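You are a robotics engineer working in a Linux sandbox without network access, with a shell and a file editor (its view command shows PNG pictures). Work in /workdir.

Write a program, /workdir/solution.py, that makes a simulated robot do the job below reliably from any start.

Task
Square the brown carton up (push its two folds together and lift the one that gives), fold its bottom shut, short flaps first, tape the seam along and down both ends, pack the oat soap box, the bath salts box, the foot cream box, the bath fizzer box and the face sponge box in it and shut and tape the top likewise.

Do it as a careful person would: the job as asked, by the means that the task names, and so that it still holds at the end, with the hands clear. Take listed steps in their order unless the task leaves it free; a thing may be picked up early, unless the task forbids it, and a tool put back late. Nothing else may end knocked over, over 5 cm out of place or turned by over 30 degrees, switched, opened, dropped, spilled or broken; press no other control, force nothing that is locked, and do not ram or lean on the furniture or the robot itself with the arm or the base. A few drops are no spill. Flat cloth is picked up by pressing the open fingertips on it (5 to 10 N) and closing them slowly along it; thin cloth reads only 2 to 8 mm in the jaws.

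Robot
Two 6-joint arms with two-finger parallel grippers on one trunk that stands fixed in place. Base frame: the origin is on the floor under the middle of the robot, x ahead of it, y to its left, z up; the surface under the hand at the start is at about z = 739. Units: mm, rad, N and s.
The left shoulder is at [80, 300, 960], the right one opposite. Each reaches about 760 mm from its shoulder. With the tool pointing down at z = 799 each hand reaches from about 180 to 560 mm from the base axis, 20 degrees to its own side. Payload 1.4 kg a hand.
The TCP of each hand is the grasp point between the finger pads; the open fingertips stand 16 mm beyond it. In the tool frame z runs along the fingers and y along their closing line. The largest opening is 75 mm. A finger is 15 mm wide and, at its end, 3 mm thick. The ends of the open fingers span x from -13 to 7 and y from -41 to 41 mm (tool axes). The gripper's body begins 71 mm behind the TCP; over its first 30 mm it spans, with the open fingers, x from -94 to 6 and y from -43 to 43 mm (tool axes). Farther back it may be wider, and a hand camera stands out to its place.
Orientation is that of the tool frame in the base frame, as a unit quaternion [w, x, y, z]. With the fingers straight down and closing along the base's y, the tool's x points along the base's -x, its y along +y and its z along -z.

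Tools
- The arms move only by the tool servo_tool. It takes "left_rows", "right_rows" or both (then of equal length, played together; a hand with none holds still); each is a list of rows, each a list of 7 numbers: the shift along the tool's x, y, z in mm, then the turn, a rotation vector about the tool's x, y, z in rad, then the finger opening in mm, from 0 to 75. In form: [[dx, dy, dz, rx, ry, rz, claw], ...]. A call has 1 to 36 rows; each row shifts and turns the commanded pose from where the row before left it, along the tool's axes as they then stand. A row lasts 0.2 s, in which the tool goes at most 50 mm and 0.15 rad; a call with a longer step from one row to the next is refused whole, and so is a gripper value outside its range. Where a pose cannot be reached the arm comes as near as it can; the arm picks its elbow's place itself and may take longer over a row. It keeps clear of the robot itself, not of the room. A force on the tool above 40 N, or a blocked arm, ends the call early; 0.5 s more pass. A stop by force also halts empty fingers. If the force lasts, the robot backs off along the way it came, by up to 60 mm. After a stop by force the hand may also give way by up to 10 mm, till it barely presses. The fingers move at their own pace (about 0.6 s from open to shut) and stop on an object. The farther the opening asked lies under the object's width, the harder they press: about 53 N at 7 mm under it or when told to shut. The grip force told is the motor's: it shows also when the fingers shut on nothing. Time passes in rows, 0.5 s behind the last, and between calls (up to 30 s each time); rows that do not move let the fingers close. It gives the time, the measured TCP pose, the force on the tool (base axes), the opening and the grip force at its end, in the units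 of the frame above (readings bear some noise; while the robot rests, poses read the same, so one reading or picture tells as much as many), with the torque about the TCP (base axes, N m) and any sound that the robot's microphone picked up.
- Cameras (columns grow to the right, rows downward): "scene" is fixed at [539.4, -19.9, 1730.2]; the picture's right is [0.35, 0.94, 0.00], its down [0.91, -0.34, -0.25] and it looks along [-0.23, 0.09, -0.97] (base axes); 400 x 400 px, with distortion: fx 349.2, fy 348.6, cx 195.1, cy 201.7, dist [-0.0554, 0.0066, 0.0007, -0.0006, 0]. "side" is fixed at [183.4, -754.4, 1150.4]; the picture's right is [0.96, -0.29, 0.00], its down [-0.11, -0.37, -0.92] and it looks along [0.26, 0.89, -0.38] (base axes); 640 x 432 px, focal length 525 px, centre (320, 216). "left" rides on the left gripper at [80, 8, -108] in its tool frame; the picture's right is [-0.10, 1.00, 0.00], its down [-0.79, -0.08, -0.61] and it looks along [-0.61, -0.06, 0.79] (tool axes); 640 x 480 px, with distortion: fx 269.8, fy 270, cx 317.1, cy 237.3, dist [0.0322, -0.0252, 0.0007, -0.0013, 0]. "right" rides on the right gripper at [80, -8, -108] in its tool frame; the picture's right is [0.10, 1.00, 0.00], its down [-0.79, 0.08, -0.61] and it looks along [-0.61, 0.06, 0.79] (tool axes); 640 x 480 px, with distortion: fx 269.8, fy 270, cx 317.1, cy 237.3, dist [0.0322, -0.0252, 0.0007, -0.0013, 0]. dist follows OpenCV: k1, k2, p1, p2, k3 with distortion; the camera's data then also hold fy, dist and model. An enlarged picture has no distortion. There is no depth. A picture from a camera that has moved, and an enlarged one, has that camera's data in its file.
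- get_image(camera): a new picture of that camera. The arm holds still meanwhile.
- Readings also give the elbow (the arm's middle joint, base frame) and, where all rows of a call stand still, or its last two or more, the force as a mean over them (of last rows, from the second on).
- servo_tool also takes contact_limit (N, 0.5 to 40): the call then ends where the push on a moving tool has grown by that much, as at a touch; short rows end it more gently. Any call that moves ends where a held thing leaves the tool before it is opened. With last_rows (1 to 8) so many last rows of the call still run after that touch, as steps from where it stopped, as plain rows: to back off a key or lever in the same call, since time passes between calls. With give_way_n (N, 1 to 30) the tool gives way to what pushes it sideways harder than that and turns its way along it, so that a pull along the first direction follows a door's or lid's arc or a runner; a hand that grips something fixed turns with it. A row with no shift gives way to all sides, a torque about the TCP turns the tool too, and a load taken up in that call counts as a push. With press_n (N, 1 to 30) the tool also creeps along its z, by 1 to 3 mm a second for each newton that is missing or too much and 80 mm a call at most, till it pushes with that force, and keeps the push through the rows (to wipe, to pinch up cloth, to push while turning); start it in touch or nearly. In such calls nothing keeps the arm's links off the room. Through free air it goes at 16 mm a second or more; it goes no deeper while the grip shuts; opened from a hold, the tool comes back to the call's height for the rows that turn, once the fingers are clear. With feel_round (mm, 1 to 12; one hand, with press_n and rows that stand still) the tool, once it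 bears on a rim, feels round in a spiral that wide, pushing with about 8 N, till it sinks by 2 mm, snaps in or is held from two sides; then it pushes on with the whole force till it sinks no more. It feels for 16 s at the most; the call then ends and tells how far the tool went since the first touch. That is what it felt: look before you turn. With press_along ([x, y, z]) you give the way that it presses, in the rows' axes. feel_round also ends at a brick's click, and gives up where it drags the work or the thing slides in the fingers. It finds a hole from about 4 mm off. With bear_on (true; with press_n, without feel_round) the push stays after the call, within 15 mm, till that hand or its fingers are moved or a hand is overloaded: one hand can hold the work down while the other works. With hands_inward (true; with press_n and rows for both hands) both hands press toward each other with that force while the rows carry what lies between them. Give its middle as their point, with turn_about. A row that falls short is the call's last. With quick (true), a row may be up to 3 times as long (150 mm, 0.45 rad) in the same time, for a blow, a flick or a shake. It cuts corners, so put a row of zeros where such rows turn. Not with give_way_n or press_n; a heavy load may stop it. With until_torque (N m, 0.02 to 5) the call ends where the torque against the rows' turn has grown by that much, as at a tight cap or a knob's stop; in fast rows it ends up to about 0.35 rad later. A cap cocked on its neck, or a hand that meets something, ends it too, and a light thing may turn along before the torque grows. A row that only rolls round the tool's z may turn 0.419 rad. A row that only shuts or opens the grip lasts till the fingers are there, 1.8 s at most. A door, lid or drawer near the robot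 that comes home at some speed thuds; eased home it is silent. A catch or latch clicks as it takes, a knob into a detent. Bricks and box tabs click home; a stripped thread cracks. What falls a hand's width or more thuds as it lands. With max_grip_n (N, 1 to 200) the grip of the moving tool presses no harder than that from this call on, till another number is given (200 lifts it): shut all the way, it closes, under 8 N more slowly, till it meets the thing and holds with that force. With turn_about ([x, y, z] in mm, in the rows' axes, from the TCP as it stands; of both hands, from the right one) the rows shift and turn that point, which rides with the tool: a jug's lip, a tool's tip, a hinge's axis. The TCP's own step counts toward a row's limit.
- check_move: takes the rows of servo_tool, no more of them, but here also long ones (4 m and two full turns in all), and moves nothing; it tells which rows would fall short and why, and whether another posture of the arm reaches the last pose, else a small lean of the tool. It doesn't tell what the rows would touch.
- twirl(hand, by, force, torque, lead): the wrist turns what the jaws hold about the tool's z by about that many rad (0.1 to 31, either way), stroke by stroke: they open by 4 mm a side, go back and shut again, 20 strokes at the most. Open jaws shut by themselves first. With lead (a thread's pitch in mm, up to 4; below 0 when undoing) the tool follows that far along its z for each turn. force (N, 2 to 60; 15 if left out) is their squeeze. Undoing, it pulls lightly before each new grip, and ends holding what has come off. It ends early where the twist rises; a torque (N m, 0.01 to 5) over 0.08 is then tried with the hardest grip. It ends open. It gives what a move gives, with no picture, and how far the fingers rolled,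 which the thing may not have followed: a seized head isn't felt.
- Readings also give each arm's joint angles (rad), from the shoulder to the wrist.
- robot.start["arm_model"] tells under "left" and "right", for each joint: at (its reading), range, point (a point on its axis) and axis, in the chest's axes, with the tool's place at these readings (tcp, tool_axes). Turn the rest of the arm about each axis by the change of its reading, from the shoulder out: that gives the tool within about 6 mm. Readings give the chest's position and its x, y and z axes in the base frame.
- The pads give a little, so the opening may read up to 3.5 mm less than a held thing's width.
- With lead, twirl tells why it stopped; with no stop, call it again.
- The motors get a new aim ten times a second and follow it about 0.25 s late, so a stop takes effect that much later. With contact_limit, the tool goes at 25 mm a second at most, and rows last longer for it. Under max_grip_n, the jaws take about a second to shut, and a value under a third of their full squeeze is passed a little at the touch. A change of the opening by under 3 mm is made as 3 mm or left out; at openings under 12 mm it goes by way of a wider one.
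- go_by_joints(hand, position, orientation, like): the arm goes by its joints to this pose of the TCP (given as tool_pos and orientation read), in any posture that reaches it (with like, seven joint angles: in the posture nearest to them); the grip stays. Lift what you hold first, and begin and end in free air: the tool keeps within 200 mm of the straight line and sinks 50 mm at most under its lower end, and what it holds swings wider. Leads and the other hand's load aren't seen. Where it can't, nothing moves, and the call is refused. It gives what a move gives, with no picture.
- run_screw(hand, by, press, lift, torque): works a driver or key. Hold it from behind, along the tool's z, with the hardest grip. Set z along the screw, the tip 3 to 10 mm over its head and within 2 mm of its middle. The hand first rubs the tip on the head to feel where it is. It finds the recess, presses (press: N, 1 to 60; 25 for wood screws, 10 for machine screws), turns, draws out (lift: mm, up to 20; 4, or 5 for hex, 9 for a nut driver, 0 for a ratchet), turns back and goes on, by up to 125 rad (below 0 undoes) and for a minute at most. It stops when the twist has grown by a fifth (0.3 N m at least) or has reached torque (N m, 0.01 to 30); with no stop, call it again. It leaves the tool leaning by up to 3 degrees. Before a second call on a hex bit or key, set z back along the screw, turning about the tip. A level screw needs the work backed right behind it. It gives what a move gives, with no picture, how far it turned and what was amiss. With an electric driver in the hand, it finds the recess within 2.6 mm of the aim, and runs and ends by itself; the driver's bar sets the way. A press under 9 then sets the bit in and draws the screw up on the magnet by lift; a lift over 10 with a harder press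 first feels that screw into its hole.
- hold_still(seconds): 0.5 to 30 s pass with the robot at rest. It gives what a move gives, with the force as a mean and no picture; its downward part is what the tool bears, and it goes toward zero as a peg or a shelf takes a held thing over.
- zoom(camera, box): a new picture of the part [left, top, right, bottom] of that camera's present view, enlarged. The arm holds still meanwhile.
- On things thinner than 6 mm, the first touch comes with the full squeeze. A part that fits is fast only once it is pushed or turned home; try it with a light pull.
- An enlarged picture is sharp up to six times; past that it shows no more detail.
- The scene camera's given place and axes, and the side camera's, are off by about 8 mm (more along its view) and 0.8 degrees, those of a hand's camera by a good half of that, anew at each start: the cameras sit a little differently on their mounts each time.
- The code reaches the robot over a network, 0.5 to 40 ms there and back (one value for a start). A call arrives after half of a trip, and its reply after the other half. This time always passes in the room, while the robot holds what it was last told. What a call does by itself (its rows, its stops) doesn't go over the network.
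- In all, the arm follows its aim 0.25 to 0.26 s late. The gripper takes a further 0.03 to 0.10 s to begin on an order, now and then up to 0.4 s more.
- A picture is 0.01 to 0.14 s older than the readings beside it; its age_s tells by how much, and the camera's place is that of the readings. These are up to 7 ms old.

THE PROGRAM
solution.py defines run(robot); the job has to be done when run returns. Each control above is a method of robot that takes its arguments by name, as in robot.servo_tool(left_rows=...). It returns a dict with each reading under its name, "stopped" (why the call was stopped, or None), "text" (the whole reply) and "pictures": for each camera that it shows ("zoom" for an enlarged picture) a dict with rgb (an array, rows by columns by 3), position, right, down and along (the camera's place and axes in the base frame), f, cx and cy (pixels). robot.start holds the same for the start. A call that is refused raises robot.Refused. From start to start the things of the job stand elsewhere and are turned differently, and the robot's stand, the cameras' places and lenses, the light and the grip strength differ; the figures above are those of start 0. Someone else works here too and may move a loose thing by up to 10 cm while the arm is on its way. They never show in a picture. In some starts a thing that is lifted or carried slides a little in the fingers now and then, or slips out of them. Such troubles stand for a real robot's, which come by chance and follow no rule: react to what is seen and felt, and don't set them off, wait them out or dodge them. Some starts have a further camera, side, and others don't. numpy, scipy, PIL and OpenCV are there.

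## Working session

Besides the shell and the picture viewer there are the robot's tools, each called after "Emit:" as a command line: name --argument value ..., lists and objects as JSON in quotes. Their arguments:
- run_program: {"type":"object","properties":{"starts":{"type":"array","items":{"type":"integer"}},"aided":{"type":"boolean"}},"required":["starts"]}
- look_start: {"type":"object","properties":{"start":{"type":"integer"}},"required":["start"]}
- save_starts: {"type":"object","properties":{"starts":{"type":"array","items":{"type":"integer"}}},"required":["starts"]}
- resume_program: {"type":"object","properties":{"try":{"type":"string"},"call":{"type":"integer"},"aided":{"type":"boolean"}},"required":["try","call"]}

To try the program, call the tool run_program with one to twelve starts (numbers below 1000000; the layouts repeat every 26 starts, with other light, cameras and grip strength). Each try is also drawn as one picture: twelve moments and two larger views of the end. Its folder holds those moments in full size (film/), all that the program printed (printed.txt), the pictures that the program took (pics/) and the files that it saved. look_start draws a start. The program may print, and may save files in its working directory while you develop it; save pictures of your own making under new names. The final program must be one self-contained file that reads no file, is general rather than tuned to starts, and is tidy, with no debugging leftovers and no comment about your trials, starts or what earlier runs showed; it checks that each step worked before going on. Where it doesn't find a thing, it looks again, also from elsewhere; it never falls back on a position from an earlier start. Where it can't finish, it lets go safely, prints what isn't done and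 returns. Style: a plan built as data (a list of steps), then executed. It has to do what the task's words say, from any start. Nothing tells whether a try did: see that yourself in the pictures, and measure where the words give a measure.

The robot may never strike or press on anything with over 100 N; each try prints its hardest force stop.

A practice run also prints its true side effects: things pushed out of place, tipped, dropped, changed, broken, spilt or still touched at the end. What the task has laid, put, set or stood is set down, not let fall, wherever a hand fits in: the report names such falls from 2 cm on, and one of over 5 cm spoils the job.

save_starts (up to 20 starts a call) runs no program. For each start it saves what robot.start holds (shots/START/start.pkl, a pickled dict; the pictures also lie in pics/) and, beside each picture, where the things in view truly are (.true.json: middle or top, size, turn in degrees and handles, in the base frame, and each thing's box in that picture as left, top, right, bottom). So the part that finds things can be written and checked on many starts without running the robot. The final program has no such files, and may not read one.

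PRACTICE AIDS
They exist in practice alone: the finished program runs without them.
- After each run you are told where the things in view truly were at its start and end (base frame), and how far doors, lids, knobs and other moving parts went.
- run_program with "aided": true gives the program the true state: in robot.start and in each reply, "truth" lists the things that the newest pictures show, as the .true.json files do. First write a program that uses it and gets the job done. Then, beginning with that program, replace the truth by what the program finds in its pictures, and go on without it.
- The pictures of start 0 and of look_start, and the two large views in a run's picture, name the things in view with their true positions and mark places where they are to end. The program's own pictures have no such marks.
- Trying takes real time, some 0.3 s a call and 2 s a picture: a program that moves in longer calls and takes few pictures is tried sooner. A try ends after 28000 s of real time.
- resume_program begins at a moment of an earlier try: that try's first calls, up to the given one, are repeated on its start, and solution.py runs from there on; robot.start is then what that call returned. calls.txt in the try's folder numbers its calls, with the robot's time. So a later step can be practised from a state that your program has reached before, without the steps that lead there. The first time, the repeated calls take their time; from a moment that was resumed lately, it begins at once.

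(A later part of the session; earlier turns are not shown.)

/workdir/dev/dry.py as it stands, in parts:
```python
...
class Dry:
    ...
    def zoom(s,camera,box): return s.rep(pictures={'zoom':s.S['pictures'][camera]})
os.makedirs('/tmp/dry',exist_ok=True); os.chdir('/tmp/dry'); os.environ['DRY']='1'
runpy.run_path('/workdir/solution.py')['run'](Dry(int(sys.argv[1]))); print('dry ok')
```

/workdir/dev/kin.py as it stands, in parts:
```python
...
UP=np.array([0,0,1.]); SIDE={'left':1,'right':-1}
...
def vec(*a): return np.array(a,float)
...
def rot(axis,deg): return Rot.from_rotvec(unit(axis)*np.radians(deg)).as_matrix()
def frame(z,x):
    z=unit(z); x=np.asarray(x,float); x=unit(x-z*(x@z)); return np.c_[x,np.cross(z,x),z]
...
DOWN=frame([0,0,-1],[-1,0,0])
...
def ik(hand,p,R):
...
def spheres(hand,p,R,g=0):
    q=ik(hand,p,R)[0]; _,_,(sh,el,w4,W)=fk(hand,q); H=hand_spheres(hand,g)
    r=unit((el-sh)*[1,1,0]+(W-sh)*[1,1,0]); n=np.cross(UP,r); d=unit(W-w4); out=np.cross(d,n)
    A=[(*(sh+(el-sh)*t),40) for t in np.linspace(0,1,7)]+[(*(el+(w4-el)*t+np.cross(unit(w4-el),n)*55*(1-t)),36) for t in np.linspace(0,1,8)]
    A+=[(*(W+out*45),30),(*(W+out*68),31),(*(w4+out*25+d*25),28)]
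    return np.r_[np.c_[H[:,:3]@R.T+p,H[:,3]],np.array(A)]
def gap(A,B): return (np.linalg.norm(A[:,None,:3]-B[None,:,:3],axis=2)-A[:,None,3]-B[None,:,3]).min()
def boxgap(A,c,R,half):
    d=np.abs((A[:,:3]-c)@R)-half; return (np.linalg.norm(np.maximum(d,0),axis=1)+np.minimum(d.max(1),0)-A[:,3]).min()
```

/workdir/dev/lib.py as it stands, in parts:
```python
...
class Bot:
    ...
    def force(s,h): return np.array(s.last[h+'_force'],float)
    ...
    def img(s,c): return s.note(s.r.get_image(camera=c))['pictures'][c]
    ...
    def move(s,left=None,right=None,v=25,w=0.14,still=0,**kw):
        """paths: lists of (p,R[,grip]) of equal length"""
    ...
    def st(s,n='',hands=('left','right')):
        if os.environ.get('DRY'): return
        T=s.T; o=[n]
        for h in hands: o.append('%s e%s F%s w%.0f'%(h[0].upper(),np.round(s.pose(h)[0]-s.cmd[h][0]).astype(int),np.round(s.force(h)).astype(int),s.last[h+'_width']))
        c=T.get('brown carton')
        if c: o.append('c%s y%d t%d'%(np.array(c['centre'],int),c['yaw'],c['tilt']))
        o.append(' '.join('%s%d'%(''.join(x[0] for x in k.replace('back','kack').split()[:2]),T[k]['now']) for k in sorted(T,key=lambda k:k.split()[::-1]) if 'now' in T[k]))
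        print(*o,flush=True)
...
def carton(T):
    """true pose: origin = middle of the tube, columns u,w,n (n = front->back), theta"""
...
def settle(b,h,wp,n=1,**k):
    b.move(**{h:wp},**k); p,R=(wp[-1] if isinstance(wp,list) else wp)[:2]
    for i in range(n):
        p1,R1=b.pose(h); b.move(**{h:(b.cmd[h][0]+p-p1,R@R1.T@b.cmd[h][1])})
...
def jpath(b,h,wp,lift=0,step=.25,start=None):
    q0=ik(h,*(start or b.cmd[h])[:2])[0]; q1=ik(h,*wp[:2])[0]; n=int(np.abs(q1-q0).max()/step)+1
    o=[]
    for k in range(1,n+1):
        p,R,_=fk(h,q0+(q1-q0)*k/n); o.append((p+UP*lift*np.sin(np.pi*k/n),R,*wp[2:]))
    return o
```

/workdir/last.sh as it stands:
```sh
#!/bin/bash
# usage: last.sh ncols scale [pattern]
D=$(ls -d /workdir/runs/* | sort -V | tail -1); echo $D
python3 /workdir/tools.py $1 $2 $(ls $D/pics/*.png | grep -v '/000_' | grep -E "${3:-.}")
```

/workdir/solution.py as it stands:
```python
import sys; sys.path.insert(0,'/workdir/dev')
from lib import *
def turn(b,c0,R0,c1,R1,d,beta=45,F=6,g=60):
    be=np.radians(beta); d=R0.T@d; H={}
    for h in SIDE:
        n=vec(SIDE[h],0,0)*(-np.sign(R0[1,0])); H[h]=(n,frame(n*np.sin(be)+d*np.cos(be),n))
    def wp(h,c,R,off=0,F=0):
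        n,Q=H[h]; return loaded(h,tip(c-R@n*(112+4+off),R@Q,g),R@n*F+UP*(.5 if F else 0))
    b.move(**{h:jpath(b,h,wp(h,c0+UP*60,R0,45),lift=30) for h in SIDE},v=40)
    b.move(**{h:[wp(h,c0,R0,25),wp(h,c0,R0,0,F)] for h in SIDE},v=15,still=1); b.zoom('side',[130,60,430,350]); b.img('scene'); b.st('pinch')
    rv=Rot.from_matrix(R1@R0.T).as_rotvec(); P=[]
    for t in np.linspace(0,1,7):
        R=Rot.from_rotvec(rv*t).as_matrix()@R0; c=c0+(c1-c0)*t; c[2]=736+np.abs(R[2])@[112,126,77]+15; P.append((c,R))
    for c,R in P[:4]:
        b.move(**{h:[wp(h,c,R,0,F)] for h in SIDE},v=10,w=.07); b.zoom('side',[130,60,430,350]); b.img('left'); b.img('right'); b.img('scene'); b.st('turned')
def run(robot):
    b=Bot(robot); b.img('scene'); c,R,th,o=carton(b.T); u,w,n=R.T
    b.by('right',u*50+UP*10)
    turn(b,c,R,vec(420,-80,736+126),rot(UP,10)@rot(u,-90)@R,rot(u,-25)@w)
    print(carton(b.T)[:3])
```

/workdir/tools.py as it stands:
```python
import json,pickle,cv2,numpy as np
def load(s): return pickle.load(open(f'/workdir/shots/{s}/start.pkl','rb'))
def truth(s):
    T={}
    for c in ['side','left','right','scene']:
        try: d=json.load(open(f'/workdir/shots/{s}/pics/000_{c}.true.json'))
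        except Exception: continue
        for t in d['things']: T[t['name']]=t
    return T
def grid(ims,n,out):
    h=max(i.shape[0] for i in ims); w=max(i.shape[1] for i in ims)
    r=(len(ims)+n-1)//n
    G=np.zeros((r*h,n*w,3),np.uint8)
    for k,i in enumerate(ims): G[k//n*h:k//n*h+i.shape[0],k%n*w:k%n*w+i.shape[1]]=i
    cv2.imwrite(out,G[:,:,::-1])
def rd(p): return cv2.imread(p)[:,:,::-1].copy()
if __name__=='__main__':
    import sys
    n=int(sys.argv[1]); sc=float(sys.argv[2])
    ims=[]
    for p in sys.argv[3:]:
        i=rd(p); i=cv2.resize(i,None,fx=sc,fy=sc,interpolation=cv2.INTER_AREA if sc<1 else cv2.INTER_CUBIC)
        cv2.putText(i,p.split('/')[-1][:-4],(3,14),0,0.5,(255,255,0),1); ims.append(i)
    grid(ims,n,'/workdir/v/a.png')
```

View /workdir/v/a.png

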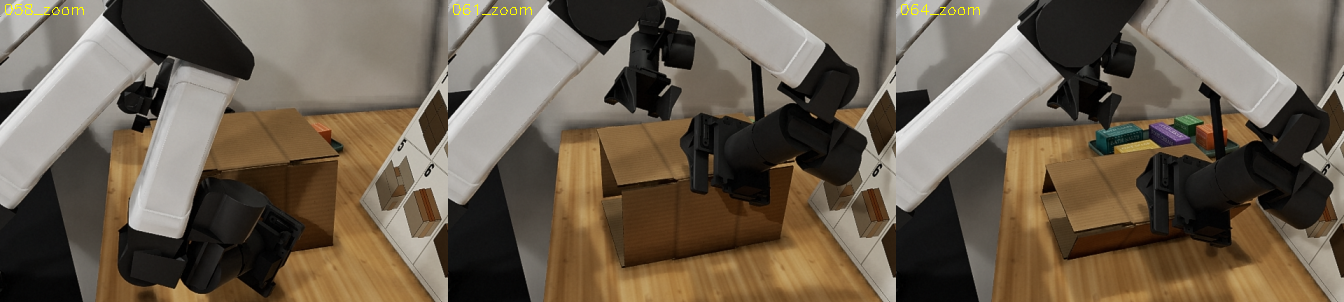

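```bash
cd /workdir && python3 - <<'EOF'
s=open('solution.py').read()
a=s.index("    b.move(**{h:[wp(h,c,R,0,F) for c,R in P]"); e=s.index("def run")
s=s[:a]+"""    for c,R in P[:4]:
        b.move(**{h:[wp(h,c,R,0,F)] for h in SIDE},v=10,w=.07); b.zoom('side',[130,60,430,350]); b.img('left'); b.img('right'); b.img('scene'); b.st('turned')
"""+s[e:]
open('solution.py','w').write(s)
EOF
python3 dev/dry.py 4 26 42 | tail -1
```

```text
dry ok
```

Emit:
resume_program --try "026_start4" --call 42 --aided true

```text
start 4: the program ran to its end; ended at 54 s after 26 calls; force stops 0; side effects: none; picture: runs/028_start4/film.png
truly, at the start (base frame, mm): brown carton middle [420.0, -104.0, 738.0], turned -93.0 degrees; oat soap box middle [530.0, 124.0, 759.0], turned 3.0 degrees; brown carton inside top [375.0, -101.0, 815.0], turned -93.0 degrees; bath salts box middle [524.0, 213.0, 762.0], turned 8.0 degrees; foot cream box middle [625.0, 177.0, 759.0], turned -83.0 degrees; bath fizzer box middle [709.0, 139.0, 763.0], turned -89.0 degrees; face sponge box middle [699.0, 228.0, 758.0], turned -80.0 degrees; brown carton left bottom flap middle [337.0, -64.0, 745.0], turned to 0.0 degrees (shut 90.0, open 0.0); brown carton front bottom flap middle [331.0, -99.0, 738.0], turned to 0.0 degrees (shut 90.0, open 0.0); brown carton left wall middle [422.0, -69.0, 745.0], turned to 2.0 degrees (shut 90.0, open 0.0); brown carton back bottom flap middle [322.0, -248.0, 747.0], turned to 0.0 degrees (shut 90.0, open 0.0); brown carton back wall middle [411.0, -254.0, 747.0], turned to 178.0 degrees (shut 90.0, open 0.0); brown carton right bottom flap middle [324.0, -283.0, 741.0], turned to -0.0 degrees (shut 90.0, open 0.0); brown carton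 left top flap middle [507.0, -74.0, 745.0], turned to 0.0 degrees (shut 90.0, open 0.0); brown carton front top flap middle [508.0, -109.0, 738.0], turned to 0.0 degrees (shut 90.0, open 0.0); brown carton right wall middle [409.0, -289.0, 741.0], turned to 2.0 degrees (shut 90.0, open 0.0)
truly, at the end (base frame, mm): brown carton middle [434.0, -106.0, 738.0], turned -97.0 degrees; oat soap box middle [530.0, 124.0, 759.0], turned 3.0 degrees; bath salts box middle [524.0, 213.0, 762.0], turned 8.0 degrees; foot cream box middle [625.0, 177.0, 759.0], turned -83.0 degrees; bath fizzer box middle [709.0, 139.0, 763.0], turned -89.0 degrees; face sponge box middle [699.0, 228.0, 758.0], turned -80.0 degrees; brown carton left wall middle [447.0, 3.0, 815.0], turned to 88.5 degrees (shut 90.0, open 0.0); brown carton back wall middle [434.0, -110.0, 892.0], turned to 91.5 degrees (shut 90.0, open 0.0); brown carton right wall middle [421.0, -219.0, 815.0], turned to 88.5 degrees (shut 90.0, open 0.0); brown carton left bottom flap middle [362.0, 13.0, 815.0], turned to 0.0 degrees (shut 90.0, open 0.0); brown carton back bottom flap middle [346.0, -100.0, 892.0], turned to 0.0 degrees (shut 90.0, open 0.0); brown carton right bottom flap middle [337.0, -210.0, 815.0], turned to -0.0 degrees (shut 90.0, open 0.0); brown carton left top flap middle [531.0, -7.0, 815.0], turned to 0.0 degrees (shut 90.0, open 0.0); brown carton back top flap middle [522.0, -120.0, 892.0], turned to 0.0 degrees (shut 90.0, open 0.0); brown carton right top flap middle [506.0, -229.0, 815.0], turned to -0.0 degrees (shut 90.0, open 0.0); brown carton front bottom flap middle [346.0, -96.0, 738.0], turned to 0.1 degrees (shut 90.0, open 0.0)
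truly, parts that move: brown carton left bottom flap turns from 90 (shut) to 0 (open) degrees: 0 at the start, 0 to 0 on the way, 0 at the end; brown carton front bottom flap turns from 90 (shut) to 0 (open) degrees: 0 at the start, 0 to 0.1 on the way, 0.1 at the end; brown carton left wall turns from 90 (shut) to 0 (open) degrees: 2 at the start, 2 to 94.1 on the way, 88.5 at the end; brown carton back bottom flap turns from 90 (shut) to 0 (open) degrees: 0 at the start, 0 to 0 on the way, 0 at the end; brown carton back wall turns from 90 (shut) to 0 (open) degrees: 178 at the start, 85.9 to 178 on the way, 91.5 at the end; brown carton right bottom flap turns from 90 (shut) to 0 (open) degrees: -0 at the start, -0 to -0 on the way, -0 at the end; brown carton left top flap turns from 90 (shut) to 0 (open) degrees: 0 at the start, 0 to 0 on the way, 0 at the end; brown carton front top flap turns from 90 (shut) to 0 (open) degrees: 0 at the start, 0 to 0 on the way, 0 at the end
pinch L e[14 16 -2] F[0 6 2] w60 R e[  8 -12  -1] F[-1 -6  1] w60 c[439 -90 738] y-99 t0 kb0 fb0 lb0 rb0 ft0 lt0 rt0 kw91 lw88 rw88
turned L e[16 15 -5] F[ 2  5 -1] w60 R e[  6 -12  -4] F[-2 -5 -1] w60 c[439 -91 744] y-100 t3 kb0 fb0 lb0 rb0 kt0 lt0 rt0 kw93 lw86 rw86
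turned L e[ 13  15 -10] F[ 1  6 -3] w60 R e[  7 -13  -6] F[ 0 -4 -2] w60 c[439 -93 738] y-100 t0 kb0 fb0 lb0 rb0 kt0 lt0 rt0 kw89 lw90 rw90
turned L e[ 10  15 -13] F[ 0  7 -1] w60 R e[  4 -11  -7] F[-2 -6  0] w60 c[439 -98 738] y-98 t0 kb0 fb0 lb0 rb0 kt0 lt0 rt0 kw85 lw94 rw94
turned L e[ 4  5 -7] F[-1  0 -1] w60 R e[ 0 -3 -2] F[-1  1  0] w60 c[ 434 -106  738] y-97 t0 kb0 fb0 lb0 rb0 kt0 lt0 rt0 kw91 lw88 rw88
(array([ 434. , -108.2,  815. ]), array([[-0.1,  1. , -0. ],
       [-1. , -0.1,  0. ],
       [ 0. ,  0. ,  1. ]]), 88.5)
```

```bash
cd /workdir && ./last.sh 3 0.6 'zoom|left|right'
```

```text
/workdir/runs/028_start4
```

View /workdir/v/a.png

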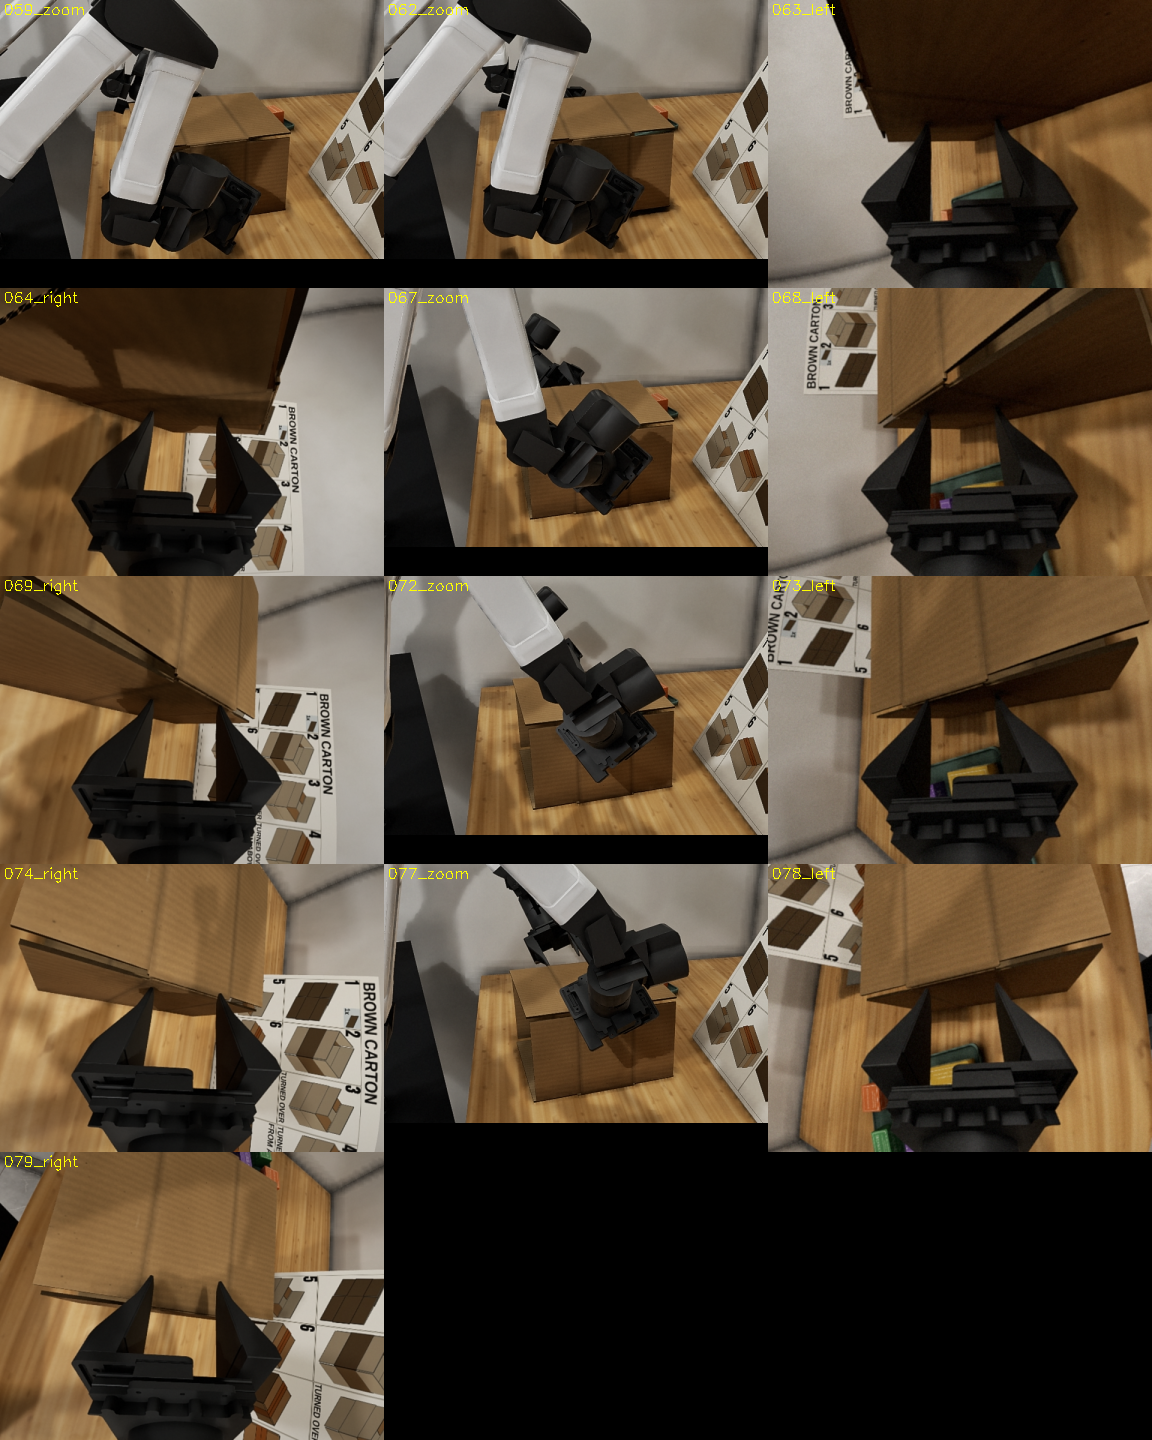

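```bash
cd /workdir && python3 - <<'EOF'
s=open('solution.py').read()
a=s.index("    for c,R in P[:4]"); e=s.index("def run")
s=s[:a]+"""    for c,R in P:
        b.move(**{h:[wp(h,c,R,0,F)] for h in SIDE},v=10,w=.07,still=3); print([b.last.get(h+'_mean force') for h in SIDE]); b.zoom('side',[130,60,430,350]); b.st('turned')
        if abs(b.force('left')[1])<5 and not os.environ.get('DRY'): return
    b.move(**{h:[wp(h,c1,R1,0,F),wp(h,c1,R1,30)] for h in SIDE},v=10); b.zoom('side',[130,60,430,350]); b.img('scene'); b.st('down')
"""+s[e:]
s=s.replace('F=6,g=60','F=16,g=60').replace('UP*(.5 if','UP*(1 if')
open('solution.py','w').write(s)
EOF
python3 dev/dry.py 4 26 42 | head -5
```

```text
[[0, 0, 0], [0, 0, 0]]
[[0, 0, 0], [0, 0, 0]]
[[0, 0, 0], [0, 0, 0]]
[[0, 0, 0], [0, 0, 0]]
[[0, 0, 0], [0, 0, 0]]
```

Emit:
resume_program --try "026_start4" --call 42 --aided true

```text
start 4: the program ran to its end; ended at 53 s after 10 calls; force stops 0; side effects: parcel left bottom is still touched; parcel right bottom is still touched; picture: runs/029_start4/film.png
truly, at the start (base frame, mm): brown carton middle [420.0, -104.0, 738.0], turned -93.0 degrees; oat soap box middle [530.0, 124.0, 759.0], turned 3.0 degrees; brown carton inside top [375.0, -101.0, 815.0], turned -93.0 degrees; bath salts box middle [524.0, 213.0, 762.0], turned 8.0 degrees; foot cream box middle [625.0, 177.0, 759.0], turned -83.0 degrees; bath fizzer box middle [709.0, 139.0, 763.0], turned -89.0 degrees; face sponge box middle [699.0, 228.0, 758.0], turned -80.0 degrees; brown carton left bottom flap middle [337.0, -64.0, 745.0], turned to 0.0 degrees (shut 90.0, open 0.0); brown carton front bottom flap middle [331.0, -99.0, 738.0], turned to 0.0 degrees (shut 90.0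, open 0.0); brown carton left wall middle [422.0, -69.0, 745.0], turned to 2.0 degrees (shut 90.0, open 0.0); brown carton back bottom flap middle [322.0, -248.0, 747.0], turned to 0.0 degrees (shut 90.0, open 0.0); brown carton back wall middle [411.0, -254.0, 747.0], turned to 178.0 degrees (shut 90.0, open 0.0); brown carton right bottom flap middle [324.0, -283.0, 741.0], turned to -0.0 degrees (shut 90.0, open 0.0); brown carton left top flap middle [507.0, -74.0, 745.0], turned to 0.0 degrees (shut 90.0, open 0.0); brown carton front top flap middle [508.0, -109.0, 738.0], turned to 0.0 degrees (shut 90.0, open 0.0); brown carton right wall middle [409.0, -289.0, 741.0], turned to 2.0 degrees (shut 90.0, open 0.0)
truly, at the end (base frame, mm): brown carton middle [463.0, -80.0, 812.0], turned -87.0 degrees; oat soap box middle [530.0, 124.0, 759.0], turned 3.0 degrees; brown carton inside top [416.0, -31.0, 869.0], turned -87.0 degrees; bath salts box middle [524.0, 213.0, 762.0], turned 8.0 degrees; foot cream box middle [625.0, 177.0, 759.0], turned -83.0 degrees; bath fizzer box middle [709.0, 139.0, 763.0], turned -89.0 degrees; face sponge box middle [699.0, 228.0, 758.0], turned -80.0 degrees; brown carton left bottom flap middle [374.0, -10.0, 814.0], turned to 0.3 degrees (shut 90.0, open 0.0); brown carton right bottom flap middle [383.0, -176.0, 962.0], turned to 0.0 degrees (shut 90.0, open 0.0); brown carton left wall middle [459.0, -5.0, 814.0], turned to 40.2 degrees (shut 90.0, open 0.0); brown carton front bottom flap middle [374.0, -85.0, 812.0], turned to 0.6 degrees (shut 90.0, open 0.0); brown carton back bottom flap middle [375.0, -101.0, 964.0], turned to -0.0 degrees (shut 90.0, open 0.0); brown carton right wall middle [468.0, -171.0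, 962.0], turned to 40.2 degrees (shut 90.0, open 0.0); brown carton back wall middle [464.0, -96.0, 964.0], turned to 139.8 degrees (shut 90.0, open 0.0); brown carton left top flap middle [544.0, -1.0, 814.0], turned to 0.0 degrees (shut 90.0, open 0.0); brown carton front top flap middle [552.0, -75.0, 813.0], turned to 1.1 degrees (shut 90.0, open 0.0)
truly, parts that move: brown carton left bottom flap turns from 90 (shut) to 0 (open) degrees: 0 at the start, 0 to 0.3 on the way, 0.3 at the end; brown carton front bottom flap turns from 90 (shut) to 0 (open) degrees: 0 at the start, 0 to 0.6 on the way, 0.6 at the end; brown carton left wall turns from 90 (shut) to 0 (open) degrees: 2 at the start, 2 to 90.7 on the way, 40.2 at the end; brown carton back bottom flap turns from 90 (shut) to 0 (open) degrees: 0 at the start, 0 to 0 on the way, -0 at the end; brown carton back wall turns from 90 (shut) to 0 (open) degrees: 178 at the start, 89.3 to 178 on the way, 139.8 at the end; brown carton right bottom flap turns from 90 (shut) to 0 (open) degrees: -0 at the start, -0 to -0 on the way, 0 at the end; brown carton left top flap turns from 90 (shut) to 0 (open) degrees: 0 at the start, 0 to 0 on the way, 0 at the end; brown carton front top flap turns from 90 (shut) to 0 (open) degrees: 0 at the start, 0 to 1.1 on the way, 1.1 at the end
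pinch L e[42 38 -9] F[ 3 14  1] w60 R e[ 18 -30  -6] F[ -4 -15   1] w60 c[449 -95 739] y-104 t1 kb0 fb0 lb0 rb0 kt0 lt0 rt0 kw89 lw90 rw90
[[4.46, 14.15, -1.39], [-3.45, -14.36, -1.62]]
turned L e[ 47  37 -10] F[ 5 14 -2] w60 R e[ 19 -30  -8] F[ -3 -14   0] w60 c[450 -95 744] y-104 t3 kb0 fb0 lb0 rb0 kt0 lt0 rt0 kw92 lw87 rw87
[[0.61, 0.81, -1.16], [0.33, -0.57, -1.6]]
turned L e[ 1  2 -2] F[1 1 0] w60 R e[ 2 -3 -3] F[ 0 -1 -2] w60 c[463 -80 812] y-87 t43 kb0 fb0 lb0 rb0 ft1 lt0 kw139 lw40 rw40
(array([463.5, -88.1, 888.1]), array([[ 0. ,  1. , -0. ],
       [-0.7,  0.1,  0.7],
       [ 0.7,  0. ,  0.7]]), 40.19999999999999)
```

```bash
cd /workdir && ./last.sh 5 0.45 'zoom'
```

```text
/workdir/runs/029_start4
```

View /workdir/v/a.png

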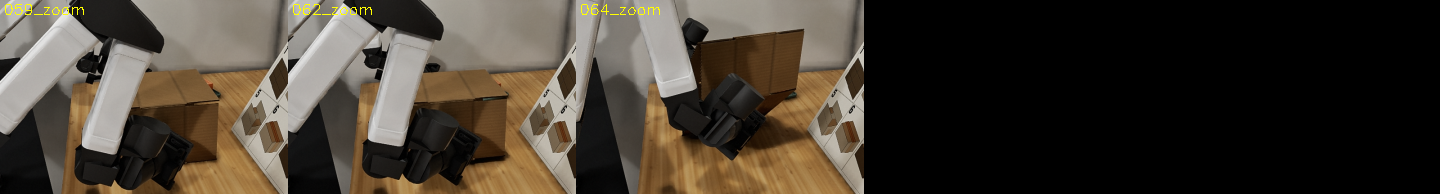

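```bash
cd /workdir
cat >> dev/lib.py <<'EOF'
def margin(h,W): return min(ik(h,w[0],w[1])[1] for w in W)
def best(cands):
    """cands: (label,{hand:[wps]})"""
    def sc(P):
        m=min(margin(h,W) for h,W in P.items())
        if m<0: return m-1
        for h,W in P.items():
            for w in W: m=min(m,boxgap(spheres(h,*w),vec(60,0,862),np.eye(3),vec(120,415,31))/60)
        if len(P)==2:
            for a,c in zip(P['left'],P['right']): m=min(m,gap(spheres('left',*a),spheres('right',*c))/40)
        return m
    S=[(sc(P),i) for i,(l,P) in enumerate(cands)]; m,i=max(S)
    if os.environ.get('DRY'): print('best',cands[i][0],round(m,2))
    return cands[i][1]
def snap(b,n,box=(130,60,430,350),hands=('left','right')):
    if box: b.zoom('side',box)
    b.img('scene'); b.st(n,hands)
EOF
cat > solution.py <<'EOF'
import sys; sys.path.insert(0,'/workdir/dev')
from lib import *
def stand(b,c0,R0,c1,R1):
    def plan(h,az,fl):
        def wp(c,R,bend,g,back=0):
            F=R@rot([1,0,0],bend); z=F@rot(UP,az)@vec(0,1,0); Q=frame(z,fl*np.cross(z,F[:,2]))
            return (c+R@vec(0,-51,77)-F[:,1]*(62+back),Q,g)
        W=[wp(c0,R0,-22,70,50),wp(c0-UP*15,R0,-22,70,35),wp(c0-UP*15,R0,-22,70),wp(c0,R0,-22,20),wp(c0,R0,-22,0)]
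        rv=Rot.from_matrix(R1@R0.T).as_rotvec()
        for t in np.linspace(0,1,7)[1:]:
            R=Rot.from_rotvec(rv*t).as_matrix()@R0; e0=c0+R0@vec(0,126,-79); e1=c1+R1@vec(0,126,-79)
            e=e0+(e1-e0)*min(1,t*1.5); W.append(wp(e-R@vec(0,126,-79),R,-22+47*max(0,2*t-1),0))
        return {h:W+[wp(c1,R1,25,70),wp(c1,R1,25,70,50)]}
    (h,W),=best([((h,az,fl),plan(h,az,fl)) for h in SIDE for az in range(-40,41,10) for fl in (1,-1)]).items()
    b.move(**{h:jpath(b,h,W[0],lift=30)},v=40); settle(b,h,W[1]); b.move(**{h:W[2:5]},still=2); snap(b,'grip')
    b.move(**{h:W[5:8]},still=3); print(b.last.get(h+'_mean force')); snap(b,'half'); b.move(**{h:W[8:-2]},v=15); snap(b,'up'); b.move(**{h:W[-2]},still=2); b.move(**{h:W[-1]}); snap(b,'free')
def run(robot):
    b=Bot(robot); b.img('scene'); c,R,th,o=carton(b.T); u,w,n=R.T
    b.move(right=jpath(b,'right',(vec(330,-400,930),DOWN)),v=40)
    stand(b,c,R,vec(420,-80,736+126),rot(UP,25)@rot(u,-90)@R)
    print(carton(b.T)[:3])
EOF
python3 dev/dry.py 4 26 42
```

```text
best ('right', 10, 1) 0.34
[0, 0, 0]
(array([435.1, -93.6, 814.8]), array([[-0.2,  1. , -0. ],
       [-1. , -0.2,  0. ],
       [ 0. ,  0. ,  1. ]]), 85.2)
dry ok
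```

Emit:
resume_program --try "026_start4" --call 42 --aided true

```text
start 4: the program ran to its end; ended at 60 s after 18 calls; force stops 0; side effects: none; picture: runs/030_start4/film.png
truly, at the start (base frame, mm): brown carton middle [420.0, -104.0, 738.0], turned -93.0 degrees; oat soap box middle [530.0, 124.0, 759.0], turned 3.0 degrees; brown carton inside top [375.0, -101.0, 815.0], turned -93.0 degrees; bath salts box middle [524.0, 213.0, 762.0], turned 8.0 degrees; foot cream box middle [625.0, 177.0, 759.0], turned -83.0 degrees; bath fizzer box middle [709.0, 139.0, 763.0], turned -89.0 degrees; face sponge box middle [699.0, 228.0, 758.0], turned -80.0 degrees; brown carton left bottom flap middle [337.0, -64.0, 745.0], turned to 0.0 degrees (shut 90.0, open 0.0); brown carton front bottom flap middle [331.0, -99.0, 738.0], turned to 0.0 degrees (shut 90.0, open 0.0); brown carton left wall middle [422.0, -69.0, 745.0], turned to 2.0 degrees (shut 90.0, open 0.0); brown carton back bottom flap middle [322.0, -248.0, 747.0], turned to 0.0 degrees (shut 90.0, open 0.0); brown carton back wall middle [411.0, -254.0, 747.0], turned to 178.0 degrees (shut 90.0, open 0.0); brown carton right bottom flap middle [324.0, -283.0, 741.0], turned to -0.0 degrees (shut 90.0, open 0.0); brown carton left top flap middle [507.0, -74.0, 745.0], turned to 0.0 degrees (shut 90.0, open 0.0); brown carton front top flap middle [508.0, -109.0, 738.0], turned to 0.0 degrees (shut 90.0, open 0.0); brown carton right wall middle [409.0, -289.0, 741.0], turned to 2.0 degrees (shut 90.0, open 0.0)
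truly, at the end (base frame, mm): brown carton middle [441.0, -77.0, 738.0], turned -114.0 degrees; oat soap box middle [530.0, 124.0, 759.0], turned 3.0 degrees; bath salts box middle [524.0, 213.0, 762.0], turned 8.0 degrees; foot cream box middle [625.0, 177.0, 759.0], turned -83.0 degrees; bath fizzer box middle [709.0, 139.0, 763.0], turned -89.0 degrees; face sponge box middle [699.0, 228.0, 758.0], turned -80.0 degrees; brown carton back wall middle [436.0, -89.0, 891.0], turned to 94.8 degrees (shut 90.0, open 0.0); brown carton left bottom flap middle [407.0, 54.0, 815.0], turned to 0.0 degrees (shut 90.0, open 0.0); brown carton back top flap middle [517.0, -125.0, 891.0], turned to 0.0 degrees (shut 90.0, open 0.0); brown carton back bottom flap middle [355.0, -52.0, 889.0], turned to 3.3 degrees (shut 90.0, open 0.0); brown carton left wall middle [485.0, 19.0, 815.0], turned to 85.2 degrees (shut 90.0, open 0.0); brown carton right wall middle [392.0, -185.0, 815.0], turned to 85.2 degrees (shut 90.0, open 0.0); brown carton left top flap middle [562.0, -16.0, 815.0], turned to 0.0 degrees (shut 90.0, open 0.0); brown carton right top flap middle [469.0, -220.0, 815.0], turned to -0.0 degrees (shut 90.0, open 0.0); brown carton right bottom flap middle [315.0, -150.0, 815.0], turned to -0.0 degrees (shut 90.0, open 0.0); brown carton front bottom flap middle [360.0, -41.0, 739.0], turned to 1.3 degrees (shut 90.0, open 0.0)
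truly, parts that move: brown carton left bottom flap turns from 90 (shut) to 0 (open) degrees: 0 at the start, 0 to 0 on the way, 0 at the end; brown carton front bottom flap turns from 90 (shut) to 0 (open) degrees: 0 at the start, 0 to 1.3 on the way, 1.3 at the end; brown carton left wall turns from 90 (shut) to 0 (open) degrees: 2 at the start, 2 to 91.5 on the way, 85.2 at the end; brown carton back bottom flap turns from 90 (shut) to 0 (open) degrees: 0 at the start, 0 to 16.4 on the way, 3.3 at the end; brown carton back wall turns from 90 (shut) to 0 (open) degrees: 178 at the start, 88.5 to 178 on the way, 94.8 at the end; brown carton right bottom flap turns from 90 (shut) to 0 (open) degrees: -0 at the start, -0 to -0 on the way, -0 at the end; brown carton left top flap turns from 90 (shut) to 0 (open) degrees: 0 at the start, 0 to 0 on the way, 0 at the end; brown carton front top flap turns from 90 (shut) to 0 (open) degrees: 0 at the start, 0 to 0 on the way, 0 at the end
grip L e[-1  1 -1] F[0 0 0] w0 R e[-1 -2 -1] F[ 1 -1  0] w0 c[441 -77 738] y-114 t0 kb3 fb1 lb0 rb0 kt0 lt0 rt0 kw94 lw85 rw85
[-0.94, -1.4, -0.81]
half L e[-1  1 -1] F[1 0 0] w0 R e[-3 -1  0] F[-1  0 -1] w0 c[441 -77 738] y-114 t0 kb3 fb1 lb0 rb0 kt0 lt0 rt0 kw94 lw85 rw85
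up L e[-1  1 -1] F[ 0  0 -1] w0 R e[-3  1  1] F[-1 -1  0] w0 c[441 -77 738] y-114 t0 kb3 lb0 rb0 kt0 ft0 lt0 rt0 kw94 lw85 rw85
free L e[-1  1 -1] F[-1 -1  0] w0 R e[-1  1 -2] F[ 1 -1  0] w70 c[441 -77 738] y-114 t0 kb3 fb1 lb0 rb0 kt0 lt0 rt0 kw94 lw85 rw85
(array([438.5, -83.2, 814.8]), array([[-0.4,  0.9, -0. ],
       [-0.9, -0.4,  0. ],
       [ 0. ,  0. ,  1. ]]), 85.2)
```

```bash
cd /workdir && ./last.sh 4 0.55 'zoom'
```

```text
/workdir/runs/030_start4
```

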